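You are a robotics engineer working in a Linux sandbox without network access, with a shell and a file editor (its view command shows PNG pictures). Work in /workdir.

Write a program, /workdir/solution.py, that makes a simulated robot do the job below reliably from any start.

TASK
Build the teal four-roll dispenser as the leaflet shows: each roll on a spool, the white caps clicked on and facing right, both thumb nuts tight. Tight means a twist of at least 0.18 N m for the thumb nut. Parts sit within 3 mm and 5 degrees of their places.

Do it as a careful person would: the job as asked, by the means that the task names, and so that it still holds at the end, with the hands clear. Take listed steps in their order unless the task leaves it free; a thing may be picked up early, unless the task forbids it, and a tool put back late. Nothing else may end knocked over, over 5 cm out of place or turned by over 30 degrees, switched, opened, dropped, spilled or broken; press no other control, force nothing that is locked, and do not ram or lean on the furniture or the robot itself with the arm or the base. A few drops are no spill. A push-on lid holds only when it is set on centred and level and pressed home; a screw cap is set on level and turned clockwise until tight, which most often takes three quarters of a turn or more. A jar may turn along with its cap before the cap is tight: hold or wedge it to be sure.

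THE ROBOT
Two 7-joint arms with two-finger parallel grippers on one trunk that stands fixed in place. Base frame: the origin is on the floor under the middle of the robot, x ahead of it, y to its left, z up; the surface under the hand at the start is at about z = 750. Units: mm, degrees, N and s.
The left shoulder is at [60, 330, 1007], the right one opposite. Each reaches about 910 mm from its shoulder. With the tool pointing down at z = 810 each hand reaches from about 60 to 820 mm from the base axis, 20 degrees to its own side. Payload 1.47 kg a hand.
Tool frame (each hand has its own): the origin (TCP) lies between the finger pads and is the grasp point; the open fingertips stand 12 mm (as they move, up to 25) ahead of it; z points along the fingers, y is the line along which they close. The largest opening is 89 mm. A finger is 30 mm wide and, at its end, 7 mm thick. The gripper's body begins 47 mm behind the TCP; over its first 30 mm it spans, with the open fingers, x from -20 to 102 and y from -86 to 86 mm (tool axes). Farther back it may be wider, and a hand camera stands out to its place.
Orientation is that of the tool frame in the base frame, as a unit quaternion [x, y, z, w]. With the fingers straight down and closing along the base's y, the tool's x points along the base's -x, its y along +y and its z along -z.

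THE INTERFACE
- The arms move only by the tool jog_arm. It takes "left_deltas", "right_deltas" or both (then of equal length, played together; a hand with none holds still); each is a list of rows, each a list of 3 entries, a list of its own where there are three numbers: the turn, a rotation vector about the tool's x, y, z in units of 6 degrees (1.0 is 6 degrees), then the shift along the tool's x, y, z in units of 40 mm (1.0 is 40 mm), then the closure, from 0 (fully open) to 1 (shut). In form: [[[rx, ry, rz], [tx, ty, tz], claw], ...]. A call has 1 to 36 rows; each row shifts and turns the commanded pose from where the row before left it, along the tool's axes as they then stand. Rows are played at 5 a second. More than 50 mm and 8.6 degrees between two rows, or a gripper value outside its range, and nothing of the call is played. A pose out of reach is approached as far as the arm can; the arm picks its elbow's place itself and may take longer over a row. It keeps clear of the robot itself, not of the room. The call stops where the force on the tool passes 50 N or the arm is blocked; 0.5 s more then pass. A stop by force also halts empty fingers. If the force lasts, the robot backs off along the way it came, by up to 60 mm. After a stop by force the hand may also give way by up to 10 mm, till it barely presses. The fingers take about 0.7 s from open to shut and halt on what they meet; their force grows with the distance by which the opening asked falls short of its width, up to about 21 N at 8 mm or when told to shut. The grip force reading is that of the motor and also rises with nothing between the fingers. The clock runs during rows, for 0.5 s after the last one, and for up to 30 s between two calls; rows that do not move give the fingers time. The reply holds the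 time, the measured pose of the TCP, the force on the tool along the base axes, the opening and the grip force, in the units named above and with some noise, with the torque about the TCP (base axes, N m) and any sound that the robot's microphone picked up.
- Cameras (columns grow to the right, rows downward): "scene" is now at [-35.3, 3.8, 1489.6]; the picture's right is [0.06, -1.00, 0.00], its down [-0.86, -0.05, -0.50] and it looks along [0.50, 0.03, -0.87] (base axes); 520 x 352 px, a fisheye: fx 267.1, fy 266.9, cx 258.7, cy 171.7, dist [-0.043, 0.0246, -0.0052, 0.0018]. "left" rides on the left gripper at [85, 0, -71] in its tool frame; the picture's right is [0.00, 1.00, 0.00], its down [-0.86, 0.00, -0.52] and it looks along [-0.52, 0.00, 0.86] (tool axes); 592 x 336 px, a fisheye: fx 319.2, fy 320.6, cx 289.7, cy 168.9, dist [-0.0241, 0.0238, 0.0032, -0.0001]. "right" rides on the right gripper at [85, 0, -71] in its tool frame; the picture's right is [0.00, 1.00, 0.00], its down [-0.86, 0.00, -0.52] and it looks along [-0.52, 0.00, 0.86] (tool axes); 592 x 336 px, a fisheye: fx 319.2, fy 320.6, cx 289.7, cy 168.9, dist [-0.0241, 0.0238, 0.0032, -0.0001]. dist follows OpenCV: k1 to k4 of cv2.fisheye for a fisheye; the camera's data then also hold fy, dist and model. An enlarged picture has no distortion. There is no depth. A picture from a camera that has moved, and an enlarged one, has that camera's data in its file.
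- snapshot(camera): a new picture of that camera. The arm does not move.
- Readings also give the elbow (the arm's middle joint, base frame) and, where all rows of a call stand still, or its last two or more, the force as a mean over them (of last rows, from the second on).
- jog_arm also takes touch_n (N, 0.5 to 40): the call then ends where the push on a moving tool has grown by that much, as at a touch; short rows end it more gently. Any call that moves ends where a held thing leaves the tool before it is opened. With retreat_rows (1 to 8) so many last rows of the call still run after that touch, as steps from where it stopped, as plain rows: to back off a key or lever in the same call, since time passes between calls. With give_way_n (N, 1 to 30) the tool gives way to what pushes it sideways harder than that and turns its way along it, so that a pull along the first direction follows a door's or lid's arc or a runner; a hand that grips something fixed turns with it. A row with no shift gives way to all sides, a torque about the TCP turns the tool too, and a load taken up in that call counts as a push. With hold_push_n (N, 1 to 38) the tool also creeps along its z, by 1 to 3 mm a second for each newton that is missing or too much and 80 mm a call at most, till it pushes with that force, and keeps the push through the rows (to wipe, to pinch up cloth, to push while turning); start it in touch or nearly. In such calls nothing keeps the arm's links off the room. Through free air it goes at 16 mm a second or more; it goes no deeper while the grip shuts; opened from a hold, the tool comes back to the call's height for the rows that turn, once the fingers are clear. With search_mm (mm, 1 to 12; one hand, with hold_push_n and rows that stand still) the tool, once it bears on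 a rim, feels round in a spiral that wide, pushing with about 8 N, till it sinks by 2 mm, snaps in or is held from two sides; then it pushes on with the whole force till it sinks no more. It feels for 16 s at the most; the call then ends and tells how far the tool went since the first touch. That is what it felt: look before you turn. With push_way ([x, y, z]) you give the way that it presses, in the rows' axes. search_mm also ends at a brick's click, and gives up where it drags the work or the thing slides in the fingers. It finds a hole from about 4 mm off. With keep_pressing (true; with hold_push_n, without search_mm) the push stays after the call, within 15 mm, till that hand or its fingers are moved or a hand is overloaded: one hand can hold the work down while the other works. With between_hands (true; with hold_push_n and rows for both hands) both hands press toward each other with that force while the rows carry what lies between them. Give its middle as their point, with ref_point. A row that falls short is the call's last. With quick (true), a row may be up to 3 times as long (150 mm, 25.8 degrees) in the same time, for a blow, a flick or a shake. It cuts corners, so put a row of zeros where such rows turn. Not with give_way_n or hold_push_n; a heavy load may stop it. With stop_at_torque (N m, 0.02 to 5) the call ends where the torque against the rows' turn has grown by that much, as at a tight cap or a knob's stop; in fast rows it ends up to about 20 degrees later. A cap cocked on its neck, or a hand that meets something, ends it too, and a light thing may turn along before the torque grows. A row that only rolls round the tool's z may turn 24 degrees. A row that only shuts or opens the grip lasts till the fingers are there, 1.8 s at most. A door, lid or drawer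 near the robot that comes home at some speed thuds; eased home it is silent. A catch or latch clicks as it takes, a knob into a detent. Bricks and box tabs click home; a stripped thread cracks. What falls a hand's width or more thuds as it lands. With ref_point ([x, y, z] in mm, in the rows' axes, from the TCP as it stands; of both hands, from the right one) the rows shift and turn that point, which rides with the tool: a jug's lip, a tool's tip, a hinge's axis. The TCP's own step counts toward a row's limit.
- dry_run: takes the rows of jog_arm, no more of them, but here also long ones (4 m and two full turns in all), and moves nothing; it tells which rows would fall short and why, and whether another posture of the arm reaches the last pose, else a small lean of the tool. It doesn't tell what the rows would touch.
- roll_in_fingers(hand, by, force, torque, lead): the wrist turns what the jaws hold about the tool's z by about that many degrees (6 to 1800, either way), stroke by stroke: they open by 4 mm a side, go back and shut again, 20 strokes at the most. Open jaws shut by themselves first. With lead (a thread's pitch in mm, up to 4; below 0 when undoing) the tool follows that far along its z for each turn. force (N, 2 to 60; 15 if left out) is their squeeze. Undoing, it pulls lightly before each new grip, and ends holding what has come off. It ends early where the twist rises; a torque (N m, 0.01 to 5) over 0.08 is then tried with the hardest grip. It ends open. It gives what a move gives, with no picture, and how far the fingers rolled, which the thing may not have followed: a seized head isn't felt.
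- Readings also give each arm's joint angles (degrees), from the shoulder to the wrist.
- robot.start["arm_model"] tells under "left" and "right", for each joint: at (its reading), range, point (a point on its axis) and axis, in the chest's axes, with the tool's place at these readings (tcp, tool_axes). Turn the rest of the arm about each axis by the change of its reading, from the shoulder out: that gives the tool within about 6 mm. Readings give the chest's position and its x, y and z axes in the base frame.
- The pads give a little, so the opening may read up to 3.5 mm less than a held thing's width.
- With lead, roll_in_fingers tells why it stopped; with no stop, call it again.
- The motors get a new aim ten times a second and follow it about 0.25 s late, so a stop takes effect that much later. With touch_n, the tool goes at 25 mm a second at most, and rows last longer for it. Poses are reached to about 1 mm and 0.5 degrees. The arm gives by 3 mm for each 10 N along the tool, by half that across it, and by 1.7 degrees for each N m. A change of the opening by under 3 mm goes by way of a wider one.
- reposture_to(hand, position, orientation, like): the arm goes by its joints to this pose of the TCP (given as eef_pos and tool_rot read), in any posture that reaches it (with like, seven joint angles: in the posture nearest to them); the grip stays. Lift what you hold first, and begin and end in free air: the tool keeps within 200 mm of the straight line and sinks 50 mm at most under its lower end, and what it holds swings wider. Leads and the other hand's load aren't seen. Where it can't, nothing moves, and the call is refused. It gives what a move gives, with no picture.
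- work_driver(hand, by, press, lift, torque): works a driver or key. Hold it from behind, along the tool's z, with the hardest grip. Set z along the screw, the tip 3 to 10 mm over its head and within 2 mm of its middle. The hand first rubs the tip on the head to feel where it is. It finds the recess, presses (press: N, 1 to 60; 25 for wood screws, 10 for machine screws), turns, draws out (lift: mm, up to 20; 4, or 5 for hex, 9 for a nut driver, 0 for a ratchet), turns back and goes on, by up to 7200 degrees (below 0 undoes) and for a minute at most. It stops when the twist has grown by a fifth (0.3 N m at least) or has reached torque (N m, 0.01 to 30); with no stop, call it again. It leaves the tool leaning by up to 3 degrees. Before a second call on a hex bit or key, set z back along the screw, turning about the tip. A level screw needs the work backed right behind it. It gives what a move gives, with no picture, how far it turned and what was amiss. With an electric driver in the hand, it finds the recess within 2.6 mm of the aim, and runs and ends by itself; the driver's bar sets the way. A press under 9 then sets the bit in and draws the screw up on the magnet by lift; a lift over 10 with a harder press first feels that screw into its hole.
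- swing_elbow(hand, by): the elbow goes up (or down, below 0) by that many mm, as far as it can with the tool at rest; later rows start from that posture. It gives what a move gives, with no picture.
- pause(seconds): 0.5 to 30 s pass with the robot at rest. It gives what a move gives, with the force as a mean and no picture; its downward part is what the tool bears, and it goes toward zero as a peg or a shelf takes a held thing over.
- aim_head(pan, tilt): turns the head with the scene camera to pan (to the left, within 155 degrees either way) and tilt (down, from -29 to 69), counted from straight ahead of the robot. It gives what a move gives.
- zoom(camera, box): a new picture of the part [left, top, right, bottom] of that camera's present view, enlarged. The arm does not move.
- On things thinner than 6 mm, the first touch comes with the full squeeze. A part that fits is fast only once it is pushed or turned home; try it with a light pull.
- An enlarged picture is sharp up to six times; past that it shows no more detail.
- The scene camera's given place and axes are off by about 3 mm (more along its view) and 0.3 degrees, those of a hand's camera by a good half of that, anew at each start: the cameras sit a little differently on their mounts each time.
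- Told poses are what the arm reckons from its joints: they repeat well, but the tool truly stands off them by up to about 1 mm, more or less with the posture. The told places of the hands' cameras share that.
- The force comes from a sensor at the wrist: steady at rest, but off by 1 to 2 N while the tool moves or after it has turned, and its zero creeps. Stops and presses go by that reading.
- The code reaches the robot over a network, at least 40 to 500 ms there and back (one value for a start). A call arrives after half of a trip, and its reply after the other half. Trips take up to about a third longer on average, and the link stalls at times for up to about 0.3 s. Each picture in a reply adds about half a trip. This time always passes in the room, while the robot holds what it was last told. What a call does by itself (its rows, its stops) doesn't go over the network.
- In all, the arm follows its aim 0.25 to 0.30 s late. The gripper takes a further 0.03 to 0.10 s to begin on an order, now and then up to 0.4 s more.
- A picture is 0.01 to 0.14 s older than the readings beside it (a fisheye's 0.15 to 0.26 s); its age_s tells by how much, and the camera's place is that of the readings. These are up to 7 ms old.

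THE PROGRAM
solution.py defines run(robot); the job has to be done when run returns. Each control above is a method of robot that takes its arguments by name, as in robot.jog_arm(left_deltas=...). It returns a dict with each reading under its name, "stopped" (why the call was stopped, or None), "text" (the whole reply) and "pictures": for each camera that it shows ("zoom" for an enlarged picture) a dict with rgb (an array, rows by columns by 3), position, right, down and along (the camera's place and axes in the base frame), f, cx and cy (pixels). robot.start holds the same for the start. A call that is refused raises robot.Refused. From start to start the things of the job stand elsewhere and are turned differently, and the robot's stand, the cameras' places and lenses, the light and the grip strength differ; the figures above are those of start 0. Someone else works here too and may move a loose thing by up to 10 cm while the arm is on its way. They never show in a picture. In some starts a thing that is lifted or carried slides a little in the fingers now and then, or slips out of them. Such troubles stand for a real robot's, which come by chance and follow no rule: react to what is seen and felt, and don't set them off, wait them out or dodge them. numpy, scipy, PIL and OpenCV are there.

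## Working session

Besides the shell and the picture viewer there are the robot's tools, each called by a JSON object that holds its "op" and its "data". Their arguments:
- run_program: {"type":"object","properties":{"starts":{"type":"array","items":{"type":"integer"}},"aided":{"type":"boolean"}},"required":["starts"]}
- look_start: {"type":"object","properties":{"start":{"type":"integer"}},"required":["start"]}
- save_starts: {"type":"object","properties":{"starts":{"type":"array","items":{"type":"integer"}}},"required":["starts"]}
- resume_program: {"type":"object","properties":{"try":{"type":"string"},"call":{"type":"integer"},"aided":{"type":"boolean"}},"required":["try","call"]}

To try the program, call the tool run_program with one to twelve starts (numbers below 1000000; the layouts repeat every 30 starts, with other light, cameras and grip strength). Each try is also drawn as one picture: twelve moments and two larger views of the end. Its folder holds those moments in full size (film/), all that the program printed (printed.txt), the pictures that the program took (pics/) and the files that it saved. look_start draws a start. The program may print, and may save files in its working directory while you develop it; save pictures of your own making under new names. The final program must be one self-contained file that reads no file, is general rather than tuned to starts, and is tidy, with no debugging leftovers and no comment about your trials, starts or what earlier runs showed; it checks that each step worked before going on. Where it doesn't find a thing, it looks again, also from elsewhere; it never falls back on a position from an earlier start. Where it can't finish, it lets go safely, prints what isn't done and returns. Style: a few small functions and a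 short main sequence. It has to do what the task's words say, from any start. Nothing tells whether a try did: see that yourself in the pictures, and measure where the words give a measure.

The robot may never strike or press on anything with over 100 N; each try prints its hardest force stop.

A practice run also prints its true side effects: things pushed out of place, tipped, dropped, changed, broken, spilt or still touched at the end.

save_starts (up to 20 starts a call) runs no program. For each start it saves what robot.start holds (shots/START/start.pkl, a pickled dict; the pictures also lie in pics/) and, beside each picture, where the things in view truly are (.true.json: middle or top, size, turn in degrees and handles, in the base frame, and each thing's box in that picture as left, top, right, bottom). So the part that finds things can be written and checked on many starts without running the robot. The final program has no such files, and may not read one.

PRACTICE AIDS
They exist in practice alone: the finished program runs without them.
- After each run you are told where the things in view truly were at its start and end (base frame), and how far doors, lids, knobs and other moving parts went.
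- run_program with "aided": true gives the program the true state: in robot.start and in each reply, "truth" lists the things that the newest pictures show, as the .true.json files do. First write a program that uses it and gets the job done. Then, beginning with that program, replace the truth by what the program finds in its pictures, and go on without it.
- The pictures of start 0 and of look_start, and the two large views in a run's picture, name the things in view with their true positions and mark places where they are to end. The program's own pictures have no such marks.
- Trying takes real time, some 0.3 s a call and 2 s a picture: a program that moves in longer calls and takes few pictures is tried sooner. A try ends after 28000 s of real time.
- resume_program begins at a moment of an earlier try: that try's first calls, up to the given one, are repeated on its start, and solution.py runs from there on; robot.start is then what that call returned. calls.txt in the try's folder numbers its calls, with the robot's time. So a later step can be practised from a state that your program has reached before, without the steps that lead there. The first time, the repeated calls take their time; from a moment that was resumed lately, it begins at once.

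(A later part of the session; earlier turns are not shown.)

```bash
cd /workdir && grep -n -B8 -A8 LIFTFAIL runs/062_start2031/log.txt | cut -c1-220; echo; grep -n -B6 -A6 LIFTFAIL runs/062_start2027/log.txt | cut -c1-220; echo; grep -n -B6 -A6 LIFTFAIL runs/062_start2028/log.txt | cut -c1-220;  echo; grep -n -B6 -A6 LIFTFAIL runs/062_start2023/log.txt | cut -c1-220
```

```text
118-c282 z39    jog_ touch_n=8 [641.5 132.8 818.6] F [ 0.1  0.2 -0.1] w 14.4
119-c283 z39    jog_ hold_push_n=20 [642.8 132.3 814.5] F [-8.3  2.4 20.1] w 14.4 heard: snap
120-c284 z39 STEP hanging the orange reel t=481 cpu=73
121-c288 z40   plan 43.0 left orange reel [646.2 138.7 791.7] z [-0.4 -0.6 -0.7] cam [ 0.3  0.6 -0.7] w 58 
122-c294 z41   see orange reel 0.68 [641.8 134.3 775.7] t0.1 moved [-0.9  1.6  0.3] ERR [0.8 1.3 0.7] t0
123-c294 z41   plan 41.7 left orange reel [645.5 140.3 792. ] z [-0.4 -0.6 -0.7] cam [ 0.4  0.6 -0.7] w 58 
124-c296 z41    jog_ touch_n=8 [644.9 140.4 792.4] F [0.1 0.  0. ] w 70.4
125-c298 z41    jog_ touch_n=6 [645.1 140.7 817.9] F [-0.7  0.2  2.3] w 8.0
126:c298 z41   LIFTFAIL w 8.0 [645.1 140.7 817.9] [-0.4  0.4 25.9 -0.  -0.1 -0.2]
127-hanging the orange reel: it tipped over in the fingers
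128-hanging the orange reel: it slipped out of the fingers
129-c302 z41    repo [667.3  80.9 862.7] F [ 0.  -0.1 -0.1] w 0.0 stopped: the held thing left the tool SHORT of [629.  161.8 950.5]
130-hanging the orange reel: stopped (left hand): the held thing left the tool; the commanded pose is now the measured one
131-c316 z44 SEEK orange reel 0.85 [674  78 769] t13 
132-c316 z44   plan 47.2 left orange reel [674.9  81.5 786.1] z [-0.  -0.5 -0.8] cam [-0.   0.8 -0.5] w 58 
133-c320 z45   see orange reel 0.79 [674.   78.3 768.8] t15.6 moved [-0.3  0.2  0.1] ERR [-0.   0.3 -0.2] t16
134-c320 z45   plan 42.3 left orange reel [675.2  80.8 786.4] z [-0.1 -0.5 -0.9] cam [-0.   0.9 -0.5] w 58 

122-c273 z41   see spool rack 0.85 [533.2 134.2 749.3] t0.0 moved [-0.3 -0.1 -0.1] 
123-c273 z41   see spool 0.85 [567.8 134.7 775.1] t0.2 moved [-0.7  0.2 -0.3] ERR [-2.2  1.7 -1.2] t0
124-c273 z41   plan 14.5 left orange roll [692.9   4.  774.1] z [ 0. -0. -1.] cam [ 1. -0.  0.] w 58 
125-c279 z42   see orange roll 0.92 [692.2   6.6 758.7] t0.3 moved [-0.8  2.8 -0.7] ERR [-0.8  1.6 -0.3] t0
126-c279 z42   plan 13.4 left orange roll [692.2   6.6 773.4] z [-0.  0. -1.] cam [ 1.  0. -0.] w 58 
127-c281 z42    jog_ touch_n=8 [691.6   6.1 773.6] F [ 0.1 -0.3  0.1] w 70.4
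128:c282 z42   LIFTFAIL w 0.0 [691.7   6.2 773.7] [-0.5 -0.4  0.3 -0.1 -0.   0.1]
129-making the orange reel: the fingers did not close on it
130-c300 z45 SEEK orange roll 0.81 [753  85 760] t2 
131-c300 z45   plan 20.4 left orange roll [752.5  85.1 774.4] z [ 0.  0. -1.] cam [0.1 1.  0. ] w 58 
132-c305 z46   see orange roll 0.85 [751.3  84.7 759.5] t0.0 moved [-1.5 -0.7 -0.2] ERR [-2.7  1.7  0.5] t0
133-c305 z46   plan 19.2 left orange roll [751.7  81.  777.7] z [ 0.  -0.3 -1. ] cam [-0.1  1.  -0.3] w 58 
134-c307 z46    jog_ touch_n=8 [751.3  81.1 778.5] F [-0.1  0.2 -0.4] w 69.6

220-c520 z65   see cream reel 0.82 [ 515.  -158.8  806.5] t89.6 moved [-0.5  0.2 -0.4] ERR [1.  0.2 1.5] t90
221-c520 z65 STEP making the blue reel t=780 cpu=107
222-c527 z66   plan 22.9 left blue roll [784.5 -68.5 779.5] z [ 0.5 -0.3 -0.8] cam [ 0.6 -0.4  0.6] w 58 
223-c535 z67   see blue roll 0.98 [790.5 -71.1 760.7] t0.1 moved [1.2 0.4 1.3] ERR [ 1.5 -0.1  1.7] t0
224-c535 z67   plan 21.3 left blue roll [785.8 -68.  780.8] z [ 0.5 -0.4 -0.8] cam [ 0.6 -0.4  0.6] w 58 
225-c537 z67    jog_ touch_n=8 [785.8 -68.1 780.5] F [-0.2 -0.1  0.1] w 70.4
226:c538 z67   LIFTFAIL w 0.0 [785.7 -68.  780.2] [-0.1 -0.  -0.6  0.1  0.   0.1]
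227-making the blue reel: the fingers did not close on it
228-c558 z70 SEEK blue roll 0.93 [792   3 759] t1 
229-c558 z70   plan 18.8 left blue roll [790.1   4.5 779.3] z [ 0.4 -0.3 -0.9] cam [ 0.7 -0.5  0.5] w 58 
230-c563 z71   see blue roll 0.95 [791.4   3.  759.5] t0.0 moved [-0.2 -0.3  0. ] ERR [ 1.4 -0.   0.5] t0
231-c563 z71   plan 19.3 left blue roll [786.1   4.7 779.6] z [ 0.6 -0.2 -0.8] cam [ 0.7 -0.2  0.6] w 58 
232-c565 z71    jog_ touch_n=8 [785.9   4.3 779. ] F [-0.2  0.1  0.1] w 70.0

177-c451 z67   see orange reel 0.80 [ 596.3 -109.8  804.2] t89.9 moved [-1.2  0.1 -0.5] ERR [-2.7 -1.8 -0.8] t90
178-c451 z67 STEP making the green reel t=935 cpu=202
179-c457 z68   plan 14.1 left green roll [330.7 125.9 773.9] z [ 0.  0. -1.] cam [-0.6 -0.8 -0. ] w 58 
180-c463 z69   see green roll 0.83 [329.6 125.9 758.7] t0.5 moved [-1.1 -0.2 -0.5] ERR [-1.4 -0.1 -0.3] t0
181-c463 z69   plan 13.8 left green roll [329.5 125.8 773.4] z [ 0.  0. -1.] cam [-0.7 -0.7 -0. ] w 58 
182-c465 z69    jog_ touch_n=8 [331.5 124.6 785.1] F [-0.6  0.7  1.8] w 70.0 row 8: touch
183:c465 z69   LIFTFAIL w 70.0 [331.5 124.6 785.1] [ 2.  -1.2 11.7 -0.9 -0.7 -0.1]
184-making the green reel: the fingers met something on their way down
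185-c482 z72 SEEK green roll 0.84 [357 115 759] t0 
186-c482 z72   plan 14.8 left green roll [357.4 115.2 773.7] z [ 0.  0. -1.] cam [0.9 0.4 0. ] w 58 
187-c488 z73   see green roll 0.85 [358.  114.4 759.5] t0.0 moved [ 0.6 -0.8  0.5] ERR [-2.  -0.6  0.5] t0
188-c488 z73   plan 14.9 left green roll [358.  114.4 774.2] z [-0.  0. -1.] cam [ 0.7  0.7 -0. ] w 58 
189-c490 z73    jog_ touch_n=8 [358.4 113.9 774.5] F [-0.2 -0.1  0.3] w 70.0
```

```bash
cd /workdir && cat src/f_job.py
```

```text
# ---------------------------------------------------------------- the job

TRIES = 20


def tighten(bench, arm, nut):
    hold, = NUT.holds
    reach(bench, arm, nut, hold.tool(0, 0, hold.depth), hold.width + SLACK)
    for _ in range(5):
        reply = arm.read(bench.robot.roll_in_fingers(hand=arm.side, by=1200, lead=1, torque=0.22))
        arm.aim = arm.pose
        if "rose to the torque" in reply["text"]:
            return arm.rise(50)
    raise Trouble("it does not get tight")


def install(bench, kind, seat):
    """Mounts a part on the base."""
    bench.survey()
    part, arm = mount(bench, bench.locate(kind), *bench.locate(BASE), seat)
    if kind is NUT:
        tighten(bench, arm, part)
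        check(bench, arm, part, bench.base, seat)
    bench.things.remove(part)
    bench.base.fittings.append(part.at(seat))


def rack_spools(bench):
    """Stands each spool that lies about in the nearest free hole of the rack."""
    spools = bench.locate(SPOOL)
    for k, spool in enumerate(spools):
        gaps = norm([(bench.rack.pose @ SOCKETS)[:, :3, 3] - other.place for other in spools], axis=2)
        if gaps[k].min() > 8 or spool.strayed and not bench.covered(spool):
            mount(bench, [spool], bench.rack, SOCKETS[(gaps[k] + 999 * (np.delete(gaps, k, 0) < 8).any(0)).argmin()])
    return spools


def click_cap(bench, roll):
    """Puts a cap on the spool in a roll, and presses it home with the fingertips."""
    cap, arm = mount(bench, bench.locate(CAP), roll, BORE)
    reach(bench, arm, cap, shift((5 + fingertip(14)) * Z) @ turn(180 * X), 14)
    arm.press(20)
    arm.rise(50)
    if not bench.clicked:
        bench.lose(cap)
        raise Trouble("the cap did not click")
    return cap


def build_reel(bench, reel_kind, roll_kind):
    """Puts a roll on the nearest spool in the rack, and a cap on that."""
    bench.survey()
    roll, = bench.locate(roll_kind)
    spool = min(rack_spools(bench), key=lambda spool: norm(roll.place - spool.place))
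    if roll.strayed or not near(roll.pose, spool.pose, 5):
        mount(bench, [roll], spool, HUB)
    cap = click_cap(bench, roll)
    reel = Thing(reel_kind, roll.pose, [Thing(SPOOL, inv(HUB)), Thing(CAP, BORE)])
    bench.things = [*bench.besides(roll, spool, cap), reel]
    for arm in bench.arms:
        arm.clicked = False


def let_go(bench):
    """Puts down what a hand still holds, and takes the hands off the work."""
    for arm in bench.arms:
        if arm.held and (arm.taken_from is None or bench.setbacks > 2):
            stand_up(bench, arm)
        elif arm.held:
            set_down(bench, arm, arm.taken_from @ inv(arm.held.pose))
        elif arm.pose[2, 3] < TABLE + 100:
            arm.release()
    bench.park()


def attempt(bench, name, step, *arguments):
    """Tries a step till it works. Tells whether it did."""
    for bench.setbacks in range(TRIES):
        try:
            if bench.setbacks:
                let_go(bench)
            step(bench, *arguments)
            return True
        except (Trouble, bench.robot.Refused, ValueError, cv2.error) as trouble:
            print(f"{name}: {trouble}")
    return False


def leaflet():
    """The steps, in the leaflet's order."""
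    steps = [("finding the kit", Bench.take_stock)]
    steps += [(f"support {n}", install, SUPPORT, slot) for n, slot in enumerate(SLOTS, 1)]
    steps += [("tear plate", install, PLATE, RAIL)]
    steps += [(f"thumb nut {n}", install, NUT, stud) for n, stud in enumerate(STUDS, 1)]
    for roll, reel, bay in zip(ROLLS, REELS, BAYS):
        steps += [(f"making the {reel.name}", build_reel, reel, roll), (f"hanging the {reel.name}", install, reel, bay)]
    return steps


def run(robot):
    bench, steps = Bench(robot), leaflet()
    while steps and attempt(bench, *steps[0]):
        steps.pop(0)
    attempt(bench, "clearing the hands", let_go)
    print("Not done: " + ", ".join(map(first, steps)) if steps else "The dispenser is built.")
```

```bash
cd /workdir && cat src/e_bench.py
```

```text
# ---------------------------------------------------------------- the workbench

def cheapest(costs):
    if costs.min() == np.inf:
        raise Trouble("the hand has no room")
    return costs.argmin()


class Bench:
    """The arms, and what is known of the things on the table."""

    def __init__(self, robot):
        self.robot = robot
        self.arms = [Arm(robot, side) for side in ("left", "right")]
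        self.things, self.missing = [], []
        self.views = []  # close ones, taken since anything was touched
        self.base = self.rack = self.backdrop = None
        self.far_side = np.inf  # the x at which the kit ends
        self.correction = np.eye(4)  # of the head camera's pose
        self.grabs = 0  # tries at gripping since a part was last lifted
        self.setbacks, self.dice = 0, np.random.default_rng(0)

    @property
    def clicked(self):
        return any(arm.clicked for arm in self.arms)

    def all(self, kind):
        return [thing for thing in self.things if thing.kind is kind]

    def besides(self, *things):
        return [thing for thing in self.things if thing not in things]

    def neighbours(self, part):
        """What could be moved to make room round a part."""
        return [thing for thing in self.besides(part)
                if thing.kind.holds and thing.kind is not SPOOL and near(thing.pose, part.pose, 60)]

    def lying(self):
        """The parts that lie on the bare table."""
        return [thing for thing in self.things if thing.kind.holds and thing.bottom() < TABLE + 2]

    def covered(self, thing):
        return any(it.kind.holds and near(it.pose, thing.pose, 30) and it.place[2] > thing.place[2] - 2
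                   for it in self.besides(thing))

    def cloud(self, *without):
        return np.vstack([0 * Z] + [thing.cloud() for thing in self.besides(*without)])

    def lose(self, thing):
        if thing in self.things:
            self.things.remove(thing)
            self.missing.append(thing)

    def regain(self, thing, pose):
        thing.pose = pose
        self.missing.remove(thing)
        self.things.append(thing)

    def update(self, thing, score, seen):
        if score < SURE:
            self.lose(thing)
            raise Trouble(f"the {thing.kind.name} is not where it was expected")
        thing.pose = seen.pose

    def track_host(self, views, host, part):
        """The score and match of what a part goes on. The rack is best told by the spools that stand in it."""
        standing = {spool: Thing(SPOOL, socket) for spool in self.all(SPOOL) for socket in SOCKETS
                    if host is self.rack and spool is not part and near(host.pose @ socket, spool.pose, 5)}
        whole = replace(host, fittings=[*host.fittings, *standing.values()])
        return track(views, whole, [*self.besides(host, part, *standing), part], LEVEL)

    def efforts(self, arm, poses, opening, cloud, most_lean=1, margin=-1):
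        """How awkward each tool pose is (infinite if it won't do), and the joint angles for it."""
        boxes = gripper_boxes(opening, None)
        costs, joints = np.full(len(poses), np.inf), np.zeros((len(poses), 7))
        chosen = np.flatnonzero((corners(boxes) @ poses[:, 2, :3].T + poses[:, 2, 3]).min(0) > TABLE - 2)
        if len(chosen):
            joints[chosen], leans, poses = arm.solve(poses[chosen])
            for k, lean, pose, room in zip(chosen, leans, poses, arm.elbow_room(joints[chosen], cloud)):
                if lean < most_lean and abs(joints[k, 6]) < 160 and room > 0:
                    strain = norm((joints[k] - USUAL[arm.side])[[2, 4]]) / 30
                    costs[k] = arm.handicap + lean + strain + self.crowding(boxes, pose, cloud, margin)
        return costs + min(2 * self.setbacks, 8) * self.dice.random(len(costs)), joints  # vary what has failed

    def crowding(self, boxes, pose, cloud, margin):
        (x, y, z), gaps = apply(pose, corners(boxes)).T, clearances(boxes, pose, cloud)
        if gaps.min() < margin or x.min() < TRUNK or y.min() < WALL + 20 or z.min() < TABLE - 2:
            return np.inf
        overhead = cloud[cloud[:, 2] > z.min() + 12]
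        if len(overhead) and any(clearances(boxes, backed(pose, up), overhead).min() < margin for up in (12, 26, 42)):
            return np.inf
        return (30 / (gaps + 2)).sum() + 3 * max(TABLE + 1 - z.min(), 0) + max(x.max() - self.far_side, 0) / 10

    def easiest(self, arms, poses, opening, cloud, extra=0):
        """The arm and the index of the tool pose that go together best."""
        costs = np.array([costs + extra + norm(joints - arm.joints, axis=1) / 100
                          for arm in arms for costs, joints in [self.efforts(arm, poses, opening, cloud)]])
        return arms[cheapest(costs.min(1))], cheapest(costs.min(0))

    def park(self, but=None):
        for arm in self.arms:
            if arm is not but:
                arm.park(self.cloud())

    def move(self, arm, pose):
        self.park(but=arm)
        arm.travel(pose, self.cloud())

    def overview(self, share=0.56):
        self.park()
        return View(enlarged(self.robot, "scene", share), self.correction)

    def peer(self, place, distance, earlier=()):
        """A hand camera's view of a place, from another side than the earlier views."""
        camera = turn(180 * X) @ shift(0, distance / 8, -distance)
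        cameras = np.array([shift(place) @ turn(yaw * Z) @ turn(tilt) @ camera
                            for yaw in ROUND for tilt in (-25 * X, -5 * X, 15 * X, 22 * Y, -22 * Y)])
        eyes, poses = cameras[:, :3, 3], cameras @ inv(self.arms[0].mount)
        hidden = np.array([1 - visible(place + lattice(15, 10, 5), eye, [self.base]).mean() for eye in eyes])
        sameness = sum((0.7 - norm(eyes - view.eye, axis=1) / distance).clip(0) for view in earlier)
        arm, index = self.easiest(self.arms, poses, WIDEST, self.cloud(), 20 * hidden + 60 * sameness)
        arm.grip(WIDEST)
        self.move(arm, poses[index])
        return arm.look()

    def inspect(self, place):
        """Close views of a place from two sides."""
        self.views = [self.peer(place, 250)]
        self.views.append(self.peer(place, 250, self.views))
        return self.views

    def face_base(self):
        """Turns the head till it sees the base, and then toward it. Returns the base as seen."""
        for pan in (-8, 35, -50):
            self.robot.aim_head(pan=pan + 3 * self.setbacks, tilt=52)
            view = self.overview(0.75)
            middle = apply(view.pose, Z * (TABLE - view.eye[2]) / view.pose[2, 2])
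            score, base = find([view], Thing(BASE), (), middle, 400)
            if score > SURE:
                x, y, z = unit(apply(base.pose, 70 * Y) - view.eye)
                self.robot.aim_head(pan=float(np.degrees(np.arctan2(y, x))), tilt=float(2 - np.degrees(np.arcsin(z))))
                return base
        raise Trouble("the base is not to be seen")

    def find_base(self):
        """Measures the base with a hand's camera, and sets the head's camera right by that."""
        self.base = base = self.face_base()
        self.things = [base]
        self.add(Thing(LEAFLET), self.overview(0.75))
        self.update(base, *find([self.peer(apply(base.pose, 40 * Y), 340)], base, (), base.footing(), 30))
        view = self.overview()
        seen = fit([view], find([view], base, (), base.footing(), 30)[1], (), (20, 20, 10, 0.1, 0.1, 20))
        self.correction = self.correction @ view.correction(seen, base)

    def add(self, thing, view):
        score, seen = find([view], thing, self.things, self.base.footing(), 400)
        if score < SURE:
            score, seen = find([self.peer(seen.place, 340)], thing, self.things, seen.footing(), 160)
        self.update(thing, score, seen)
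        self.things.append(thing)

    def rack_matches(self, view, kind, parts):
        """Matches for a rack near its parts, and under each pair of them."""
        places = [part.footing() for part in parts]
        yield find([view], Thing(kind), self.things, np.mean(places, axis=0), 100)
        for (a, b), hole in itertools.product(itertools.combinations(places, 2), RACK_HOLES[:3]):
            pose = shift(a) @ turn(np.degrees(np.arctan2(*(b - a)[1::-1])) * Z) @ shift(-hole * X)
            yield match([view], [None], Thing(kind, pose), self.things, LEVEL)

    def take_stock(self):
        self.park()
        for arm in self.arms:
            arm.calibrate()
        self.find_base()
        view = self.overview()
        self.add(replace(RACKED_SUPPORTS), view)
        self.things[-1:] = Thing(SUPPORT, self.things[-1].pose), *self.things[-1].fitted()
        self.missing = [Thing(kind) for kind in (*ROLLS, PLATE, NUT, NUT, *[CAP] * 4, *[SPOOL] * 4)]
        self.seek([view], self.base.place, 420)
        for kind, part in ((SPOOL_RACK, SPOOL), (CAP_RACK, CAP), (PLATE_STAND, PLATE)):
            self.things.append(max(self.rack_matches(view, kind, self.locate(part)), key=first)[1])
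        self.rack = self.all(SPOOL_RACK)[0]
        self.far_side = self.cloud(*self.all(LEAFLET))[:, 0].max()
        self.backdrop = view.light.copy()
        for part in self.things:
            if part.kind.holds:
                view.blot_out(self.backdrop, part)

    def seek(self, views, place, radius):
        for thing in list(self.missing):
            if thing.kind is SPOOL and self.covered(thing):
                score, seen = 1, thing
            else:
                score, seen = find(views, thing, self.things, np.r_[place[:2], TABLE], radius)
            if score > (CERTAIN - min(self.setbacks, 5) / 50 if thing.strayed and thing.kind.holds else SURE):
                self.regain(thing, seen.pose)

    def recover(self, view, footing, radius):
        """Looks closely wherever a view hints at a missing thing."""
        for thing in self.missing:
            thing.strayed = True
        for thing in list(self.missing):
            if thing in self.missing:
                score, seen = match([view], [None], thing, self.things, thing.kind.spread)
                score, seen = max((score + 0.05, seen), find([view], thing, self.things, footing, radius), key=first)
                if score > 0.15:
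                    self.seek(self.inspect(seen.place), seen.place, 60)

    def survey(self):
        """Checks that each loose thing is where it was last seen, and seeks those that are not."""
        view, self.views = self.overview(), []
        view.discount(self.backdrop)
        self.recover(view, self.base.footing(), 420)
        for thing in [thing for thing in self.things if thing.kind.holds or thing is self.base]:
            if not self.covered(thing) and match([view], [None], thing, self.besides(thing), STILL)[0] < 0.25:
                self.lose(thing)
        self.recover(view, self.base.footing(), 420)

    def locate(self, kind):
        """The things of a kind. Where the head has missed one, a hand's camera looks for it."""
        places = [thing.footing() for thing in self.missing if thing.kind is kind and thing.place.any()]
        for place in [*places, *apply(self.base.pose, box((0, -170, 170), (30, 200), 0))]:
            if any(thing.kind is kind for thing in self.missing):
                self.recover(self.peer(place, 320), np.r_[place[:2], TABLE], 160)
        if not self.all(kind):
            raise Trouble(f"no {kind.name} is to be seen")
        return self.all(kind)

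    def free_spots(self):
        """The roomiest points on the table within the kit."""
        kit = ConvexHull(self.cloud(*self.all(LEAFLET))[1:, :2]).equations
        spots = self.base.footing() + lattice(300, 25)
        spots = spots[within([kit], spots[:, :2], -30)]
        return spots[np.argsort(-KDTree(self.cloud()[:, :2]).query(spots[:, :2])[0])[:10]]


# ---------------------------------------------------------------- picking and placing

@dataclass
class Grasp:
    cost: float
    arm: Arm
    part: Thing
    pose: np.ndarray
    width: float
    mounts: bool  # whether the part can go to its seat in this grasp


def spun(pose, kind):
    return pose @ np.array([turn(angle * Z) for angle in kind.spins])


def dipping(bench, reel):
    """The poses of a reel that dips one flange into its bay and eases the loose support aside till the other fits."""
    way = bench.base.pose[:3, 0] * np.sign((bench.base.place - reel[:3, 3]) @ bench.base.pose[:3, 0])
    return [nudged(reel, np.r_[ahead * way + height * Z, tilt * np.cross(Z, way)]) for ahead, height, tilt
            in ((3, 47, 12), (3, 33.6, 12), (6.5, 33.6, 12), (2, 30, 0), (0, 24, 0), (0, -1, 0))]


def placings(bench, arm, kind, goal, tool, opening, cloud):
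    """For each turn in which a part fits its goal: how awkward it is to put it there, and the joint angles."""
    poses = spun(raised(goal, kind.proud), kind) @ tool
    costs, joints = bench.efforts(arm, poses, opening, cloud, most_lean=1 if arm.held else 0.5)
    if kind in REELS:
        costs += 20 * arm.solve(spun(dipping(bench, goal)[1], kind) @ tool)[1]
    return costs, joints


def grasps(bench, arms, parts, goal=None):
    """The grasps that bring one of the parts to a goal; without a goal, those that merely lift it."""
    mounts = goal is not None
    margin = 1.5 if mounts and bench.setbacks % 2 else -1
    for arm, part in itertools.product(arms, parts):
        cloud, own = bench.cloud(part), part.at(np.eye(4)).cloud()
        for hold in part.kind.holds:
            for tool, cost in hold.for_mounting() if mounts else hold.from_all_sides():
                if not mounts and clearances(gripper_boxes(hold.width + 7, None), tool, own)[0] < 0:
                    continue  # the fingers would close on a wider place
                poses, opening = spun(part.pose, part.kind) @ tool, hold.width + SLACK
                costs, start = bench.efforts(arm, poses, opening, cloud, 6, margin)
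                costs += cost + norm(start - arm.joints, axis=1) / 100
                if mounts and costs.min() < np.inf:
                    placing, end = placings(bench, arm, part.kind, goal, tool, opening, cloud)
                    costs += (placing[:, None] + norm(start - end[:, None], axis=2) / 100).min(0)
                if costs.min() < np.inf:
                    yield Grasp(costs.min(), arm, part, poses[costs.argmin()], hold.width, mounts)


def plan(bench, arms, parts, goal):
    """The best grasp, if there is any."""
    options = list(grasps(bench, arms, parts, goal)) or grasps(bench, arms, parts)
    return min(options, key=lambda grasp: grasp.cost, default=None)


def examine(bench, views, part, goal):
    others, views = bench.besides(part), [view for view in views if view.shows(part.cloud()).all()] or views[-1:]
    poses = [part.pose, goal] if goal is not None and near(goal, part.pose, 45) else [part.pose]
    if len(views) > 1 and part.kind in (CAP, NUT):  # they look much the same upside down
        poses.append(part.pose @ turn(180 * X))
    matches = [track(views, part.at(pose), others, LOOSE) for pose in poses]
    if len(views) == 1 or matches[0][0] < CERTAIN:
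        matches.append(find(views, part, others, part.footing(), 25))
    score, seen = likeliest(views, others, matches)
    bench.update(part, score, seen.settled() if part.strayed else seen)


def approach(bench, parts, goal=None):
    """Chooses one of the parts and looks at it from above its grasp. Returns that grasp, if there is any."""
    grasp = plan(bench, bench.arms, parts, goal)
    if parts and not (grasp and (grasp.mounts or bench.views)):
        part = grasp.part if grasp else parts[0]
        examine(bench, bench.inspect(part.place), part, goal)
        grasp = plan(bench, bench.arms, parts, goal)
    for _ in range(4):
        if not grasp:
            break
        arm, seen_from = grasp.arm, grasp.pose
        arm.grip(grasp.width + SLACK)
        bench.move(arm, backed(grasp.pose, 55))
        examine(bench, [*bench.views, arm.look()], grasp.part, goal)
        grasp = plan(bench, [arm], [grasp.part], goal)
        if grasp and near(seen_from, grasp.pose, 15, 35):
            return grasp
    return None


def way_out(bench, part):
    """The slide that gives a part the most room and runs it into the least."""
    fixed, obstacles = bench.besides(part, *bench.lying()), KDTree(bench.cloud(part))
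    lengthwise = unit(part.pose[:3, 0] * (1, 1, 0)) * (30 + part.kind.shape.radius / 2)

    def merit(way):
        clash = np.mean([part.at(shift(step) @ part.pose).overlap(fixed) for step in np.linspace(0, way, 8)])
        astray = ((part.cloud() + way)[:, 0] - bench.far_side).clip(0).mean()
        return obstacles.query(part.cloud() + way)[0].clip(0, 30).mean() - 1000 * clash - astray / 2

    return max((apply(turn(yaw * Z), share * lengthwise) for yaw in ROUND for share in (0.5, 1, 1.3)), key=merit)


def drag(bench, part):
    """Draws a part that the fingers can't get round into the open, with their tips on its top."""
    way, points = way_out(bench, part), part.cloud()
    front = part.place + unit(way) * max(part.kind.shape.radius - 22, 0)
    top = points[(3 * points[:, 2] - norm(points - front, axis=1)).argmax()]
    poses = np.array([shift(top) @ turn(yaw * Z) @ turn((180 + lean) * X) @ shift(aside, 0, -fingertip(0))
                      for yaw in ROUND for lean in (0, 25, -25) for aside in (0, 8, -8)])
    passed = [bench.cloud(part, *bench.lying()) - step for step in np.linspace(way / 3, way, 3)]
    arm, index = bench.easiest(bench.arms, poses, 0, np.vstack([bench.cloud(part), *passed]))
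    arm.grip(0)
    bench.move(arm, raised(poses[index], 20))
    bench.lose(part)
    arm.jog(raised(poses[index], -10), pace=2, touch_n=3)
    arm.press(3)
    arm.jog(raised(arm.aim, -1.5))  # the arm's give keeps up a light push
    arm.jog(shift(way) @ arm.aim, pace=4, touch_n=12)
    arm.rise(50)


def lift(bench, grasp):
    if not grasp:
        raise Trouble("there is no way to grip it")
    arm, part, bench.views = grasp.arm, grasp.part, []
    bench.lose(part)
    arm.grip(grasp.width + SLACK)
    arm.posture(backed(grasp.pose, 30))
    arm.jog(arm.solve(grasp.pose[None], arm.joints[None])[2][0], pace=4, touch_n=8)
    if not near(arm.pose, grasp.pose, 3.5, 8):
        raise Trouble("the fingers met something on their way down")
    arm.grip(0)
    if abs(arm.width - grasp.width) > 5:
        raise Trouble("the fingers did not close on it")
    miss = offset(np.eye(4), inv(arm.pose) @ grasp.pose) * (1, 0, 1, 0, 1, 0)  # the pads centre the part
    arm.held, arm.taken_from = part.at(nudged(np.eye(4), miss) @ inv(grasp.pose) @ part.pose), part.pose
    bench.grabs = 0
    arm.rise(25)


def set_down(bench, arm, pose):
    bench.move(arm, raised(pose, 25))
    arm.jog(pose, pace=3, touch_n=4)
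    arm.release()


def righting_efforts(bench, lying):
    """How awkward it is to grip a support from its top, for poses in which it lies flat."""
    poses = np.array([shift(*pose[:2, 3], TABLE + 30) @ turn(np.degrees(np.arctan2(*pose[1::-1, 2])) * Z)
                      for pose in lying]) @ shift(25 * X) @ turn(225 * Y)
    return np.min([bench.efforts(arm, poses, 60, bench.cloud())[0] for arm in bench.arms], axis=0).clip(0, 200)


def stand_up(bench, arm):
    """Sets the held part down where there is room, as upright as the hand can turn it."""
    points = np.vstack([arm.held.cloud(), corners(gripper_boxes(arm.width, None))])
    leans = (*tilts(*range(-35, 60, 5)), 35 * X, -35 * X)
    poses = [turn(yaw * Z) @ turn(180 * X) @ turn(lean) @ shift(-arm.held.place)
             for yaw in ROUND[::2] for lean in leans]
    poses = [raised(pose, -apply(pose, points)[:, 2].min()) for pose in poses]
    poses = np.vstack([shift(spot) @ poses for spot in bench.free_spots()])
    parts = poses @ arm.held.pose
    costs = tilt = np.degrees(np.arccos(parts[:, 2, 2].clip(-1, 1)))
    if arm.held.kind is SUPPORT:  # rather than let it topple, lay it ready for a better grasp
        costs, flat = np.where(tilt < 11, 3 * tilt, 300 + abs(tilt - 90)), abs(tilt - 90) < 12
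        costs[flat] = 80 + righting_efforts(bench, parts[flat]) if flat.any() else 0
    set_down(bench, arm, poses[bench.easiest([arm], poses, arm.width + SLACK, bench.cloud(), costs)[1]])


def track_held(bench, arm, view, held):
    """The score and match of a held part. The hand sees a support edge on, so the head helps where it has slid."""
    freedom = HELD, arm.pose[:3, [2, 0, 1]], range(-24, 25, 4)
    score, seen = track([view], held, bench.things, *freedom)
    if held.kind is not SUPPORT or score > 0.7 and near(seen.pose, held.pose, 3, 4):
        return score, seen
    head = View(enlarged(bench.robot, "scene", 0.3), bench.correction, view.foreground)
    return max((score - 0.2, seen), track([head, view], held, bench.things, *freedom), key=first)


def line_up(bench, arm, host, seat):
    """Brings the held part over its seat, looking at both together. Returns the tool pose that seats it."""
    hover = arm.held.kind.hover
    for _ in range(4):
        arm.posture(host.pose @ hover @ seat @ inv(arm.held.pose))
        view, held = arm.look(), arm.held.at(arm.pose @ arm.held.pose)
        bench.update(held, *track_held(bench, arm, view, held))
        bench.update(host, *bench.track_host([view], host, held))
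        arm.held.pose = inv(arm.pose) @ held.pose
        if near(held.pose, host.pose @ hover @ seat, 5, 6):
            return host.pose @ seat @ inv(arm.held.pose)
    raise Trouble("it does not line up")


def lower(arm, target):
    """Lowers the held part gently, and feels round for the way in if it bears too early."""
    kind = arm.held.kind
    arm.posture(raised(target, kind.entry + 9))
    arm.jog(raised(target, -1), pace=1.5, touch_n=4)
    for options in ({}, {"search_mm": 3}):
        if arm.pose[2, 3] > target[2, 3] + kind.drop:
            arm.press(5, **options)


def dip(bench, arm, target):
    """Lowers the held reel into its bay, as far as it goes."""
    start, *poses = dipping(bench, target @ arm.held.pose) @ inv(arm.held.pose)
    arm.posture(start)
    for pose in poses:
        arm.jog(pose, pace=1.5, touch_n=4)
        if arm.pose[2, 3] > pose[2, 3] + 1.5:
            break


def insert(bench, arm, host, seat):
    """Carries the held part to its seat and lowers it in."""
    kind, tool = arm.held.kind, inv(arm.held.pose)
    costs, joints = placings(bench, arm, kind, host.pose @ seat, tool, arm.width + SLACK - 2, bench.cloud())
    seat = spun(seat, kind)[cheapest(costs + norm(joints - arm.joints, axis=1) / 100)]
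    bench.move(arm, host.pose @ kind.hover @ seat @ tool)
    for aside in (0, 1, -1, 2, -2):
        target = line_up(bench, arm, host, shift(aside * X) @ seat)
        if kind in REELS:
            dip(bench, arm, target)
        else:
            lower(arm, target)
        if arm.pose[2, 3] < target[2, 3] + kind.drop:
            return
        arm.rise(12)
    raise Trouble("it does not go in")


def reach(bench, arm, part, pose, opening):
    """Brings the hand down to a pose given from the middle of an upright part."""
    poses = spun(shift(part.place), part.kind) @ pose
    pose = poses[bench.easiest([arm], poses, opening, bench.cloud(part))[1]]
    arm.grip(opening)
    bench.move(arm, raised(pose, 30))
    arm.jog(pose, pace=4, touch_n=8)


def perched(bench, arm, plate, goal):
    """Feels with the fingertips whether the plate rests on top of a stud, which hardly shows from above."""
    reach(bench, arm, plate, shift(fingertip(0) * Z) @ turn(180 * X), 0)
    top = arm.pose[2, 3] - fingertip(0)
    arm.rise(50)
    return top > goal[2, 3] + 6


def seated(bench, arm, part, host, seat):
    """Looks whether a part sits in its seat. A cap that has clicked does."""
    if part.kind is CAP and bench.clicked:
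        return True
    views, others, proud = [arm.look()], bench.besides(part), part.kind.proud
    if not bench.covered(host):
        bench.update(host, *max(bench.track_host(views, host, part), (0.6, host), key=first))
    score, steady = track(views, part, others, STILL)  # a loose fit may stray to a shadow's edge
    best = max((score + 0.04, steady), track(views, part, others, LOOSE), key=first)
    bench.update(part, *likeliest(views, others, [best]))
    goal = host.pose @ seat
    there = any(near(raised(pose, height), part.pose, 2.8 + proud / 8, 9) and pose[:3, 2] @ part.pose[:3, 2] > 0.997
                for pose in spun(goal, part.kind) for height in (0, proud / 2, proud))
    return there and not (part.kind is PLATE and perched(bench, arm, part, goal))


def check(bench, arm, part, host, seat):
    if not seated(bench, arm, part, host, seat):
        bench.lose(part)
        raise Trouble("it does not sit right")


def carry(bench, grasp, host, seat):
    """Takes a part to its seat, or, where the grasp won't do for that, to where a better one can be had."""
    lift(bench, grasp)
    arm, part = grasp.arm, grasp.part
    if not grasp.mounts:
        stand_up(bench, arm)
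        raise Trouble(f"the {part.kind.name} had to be set down first")
    part.pose = host.pose @ seat
    insert(bench, arm, host, seat)
    arm.release()
    bench.regain(part, host.pose @ seat)
    check(bench, arm, part, host, seat)


def mount(bench, parts, host, seat):
    """Sees to it that one of the parts sits in a seat of the host. Returns it, and the arm that hovers over it."""
    goal = host.pose @ seat
    in_the_way = [part for part in parts if near(part.pose, goal, 45)]
    strays = [part for part in parts if part.strayed and bench.setbacks < 6]
    parts = in_the_way or strays or parts
    grasp = approach(bench, parts, goal)
    if not (grasp and near(grasp.part.pose, goal, 15) and seated(bench, grasp.arm, grasp.part, host, seat)):
        grasp = grasp or approach(bench, bench.neighbours(parts[0]))
        part, bench.grabs = grasp.part if grasp else parts[0], bench.grabs + 1
        if bench.grabs % 3 == 0 and (part.kind is PLATE or part in bench.lying()):
            drag(bench, part)
            raise Trouble(f"the {part.kind.name} had to be drawn into the open first")
        carry(bench, grasp, host, seat)
    part, goal = grasp.part, host.pose @ seat
    part.pose, part.strayed = shift((part.place - goal[:3, 3]) * (1, 1, part.kind.proud > 0)) @ goal, False
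    return part, grasp.arm
```

```bash
cd /workdir && ls runs/062_start2023 && for d in runs/062_*; do awk -v d=$d '{if($4=="roll_in_fingers"){s+=$2-t; n=1} else if(n){printf "%.0f ",s; s=0;n=0}; t=$2} END{print d}' $d/calls.txt; done; grep -n "tear plate\|nut" runs/062_start2023/log.txt | cut -c1-200 | tail -40
```

```text
backdrop.npy
calls.txt
film
film.png
log.txt
pics
printed.txt
recs.pkl
solution.py
start.pkl
state124.pkl
state294.pkl
state30.pkl
state326.pkl
state354.pkl
state417.pkl
state451.pkl
state537.pkl
state57.pkl
state571.pkl
state633.pkl
state667.pkl
state761.pkl
state801.pkl
state89.pkl
runs/062_start2022
runs/062_start2023
runs/062_start2024
runs/062_start2025
runs/062_start2026
runs/062_start2027
runs/062_start2028
runs/062_start2029
runs/062_start2030
runs/062_start2031
runs/062_start3000
runs/062_start3008
62:c179 z28   see tear plate 0.81 [541.1  99.3 752. ] t0.0 moved [ 0.5  0.1 -0. ] ERR [-1.9 -0.7  0. ] t0
65:tear plate: there is no way to grip it
67:c193 z31   see tear plate 0.80 [541.1  99.1 752. ] t0.0 moved [-0.  -0.2 -0. ] ERR [-1.9 -0.9  0. ] t0
70:c193 z31 DRAG tear plate [541.1  99.1 752. ] [77.9 -1.5  0. ]
74:tear plate: the tear plate had to be drawn into the open first
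76:c221 z34 SEEK tear plate 0.81 [617  97 750] t2 
78:c229 z36   see tear plate 0.77 [617.8  96.6 752. ] t0.0 moved [ 0.6 -0.3  2.5] ERR [-1.2 -0.4  0. ] t0
79:c229 z36   plan 56.2 left tear plate [677.8  95.7 773.9] z [ 0.  0. -1.] cam [ 1. -0.  0.] w 24 
80:c234 z37   see tear plate 0.76 [617.   95.9 752. ] t0.0 moved [-0.9 -0.8  0. ] ERR [-2.  -1.1  0. ] t0
81:c234 z37   plan 32.3 left tear plate [686.   94.6 773.9] z [ 0.  0. -1.] cam [-1.  0.  0.] w 24 RESCUE
82:c237 z38   see tear plate 0.77 [617.8  96.6 752. ] t0.0 moved [ 0.9  0.8 -0. ] ERR [-1.2 -0.4  0. ] t0
83:c237 z38   plan 56.8 left tear plate [677.8  95.7 773.9] z [ 0.  0. -1.] cam [ 1. -0.  0.] w 24 
84:c240 z39   see tear plate 0.76 [616.9  96.  752. ] t0.0 moved [-0.9 -0.6  0. ] ERR [-2.1 -1.   0. ] t0
85:c240 z39   plan 30.3 left tear plate [685.9  94.7 773.9] z [ 0.  0. -1.] cam [ 1. -0. -0.] w 24 RESCUE
89:tear plate: the tear plate had to be set down first
90:c266 z42 SEEK tear plate 0.85 [636  66 758] t5 
91:c266 z42   plan 33.3 left tear plate [623.6  60.3 776.8] z [-0.  -0.1 -1. ] cam [ 0.9  0.5 -0.1] w 24 
92:c271 z43   see tear plate 0.87 [635.7  66.5 757.7] t4.7 moved [-0.   0.  -0.1] ERR [-2.3 -0.5 -1.3] t5
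93:c271 z43   plan 31.3 left tear plate [637.5  66.7 779.5] z [-0.1 -0.  -1. ] cam [ 0.9  0.5 -0.1] w 24 
94:c274 z44   see tear plate 0.87 [635.7  66.5 757.7] t4.8 moved [ 0. -0. -0.] ERR [-2.3 -0.5 -1.3] t5
95:c274 z44   plan 28.5 left tear plate [637.6  66.6 779.5] z [-0.1 -0.  -1. ] cam [ 0.9  0.5 -0.1] w 24 
98:c284 z45   see tear plate 0.67 [534.1 -45.7 841.6] t0.8 moved [-0.6 -0.1 -0. ] ERR [-0.9 -0.7 -2.4] t0
104:c290 z46   see tear plate 0.76 [533.1  -9.8 804.4] t1.1 moved [-0.6 -0.2 -1.9] ERR [-0.9 -0.8 -2.6] t0
106:c294 z46 STEP thumb nut 1 t=657 cpu=178
107:c299 z47   plan 14.5 left thumb nut [391.5 -41.2 779.6] z [ 0.  0. -1.] cam [-1. -0. -0.] w 24.5 
108:c306 z48   see thumb nut 0.90 [391.  -41.  758.8] t0.3 moved [-0.6 -0.1 -0.9] 
109:c306 z48   plan 13.9 left thumb nut [390.9 -41.  778.7] z [ 0. -0. -1.] cam [-1.  -0.1 -0. ] w 24.5 
112:c318 z49   see thumb nut 0.86 [605.6  -8.8 853. ] t0.2 moved [1.8 0.9 0.1] 
117:c324 z50   see thumb nut 0.89 [604.5  -8.6 822. ] t0.9 moved [0.5 0.9 4.5] 
119:c326 z51   weak thumb nut 0.21 [600.  -16.1 822. ]
120:c326 z51   see thumb nut 0.94 [604.3  -8.8 822.3] t0.1 moved [-0.2 -0.1  0.3] 
121:c326 z51 STEP thumb nut 2 t=709 cpu=183
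122:c331 z52   plan 14.9 left thumb nut [407.6  43.8 779.7] z [-0.  0. -1.] cam [ 0.3 -1.  -0. ] w 24.5 
123:c337 z53   see thumb nut 0.90 [405.9  43.7 758.9] t0.8 moved [-1.5 -0.6 -0.8] 
124:c337 z53   plan 14.2 left thumb nut [406.   43.4 778.8] z [-0.  0. -1.] cam [ 0.2 -1.  -0. ] w 24.5 
127:c346 z54   see thumb nut 0.76 [463.2  -9.6 852.2] t0.2 moved [0.  0.2 0.3] 
132:c352 z55   weak thumb nut 0.23 [463.   -8.9 817.1]
133:c352 z55   see thumb nut 0.71 [462.5  -8.1 822. ] t1.5 moved [-0.5  0.8  5. ] 
135:c354 z56   weak thumb nut 0.22 [462.5 -12.6 822. ]
136:c354 z56   see thumb nut 0.75 [462.4  -8.4 822.4] t0.2 moved [-0.  -0.3  0.4] 
```

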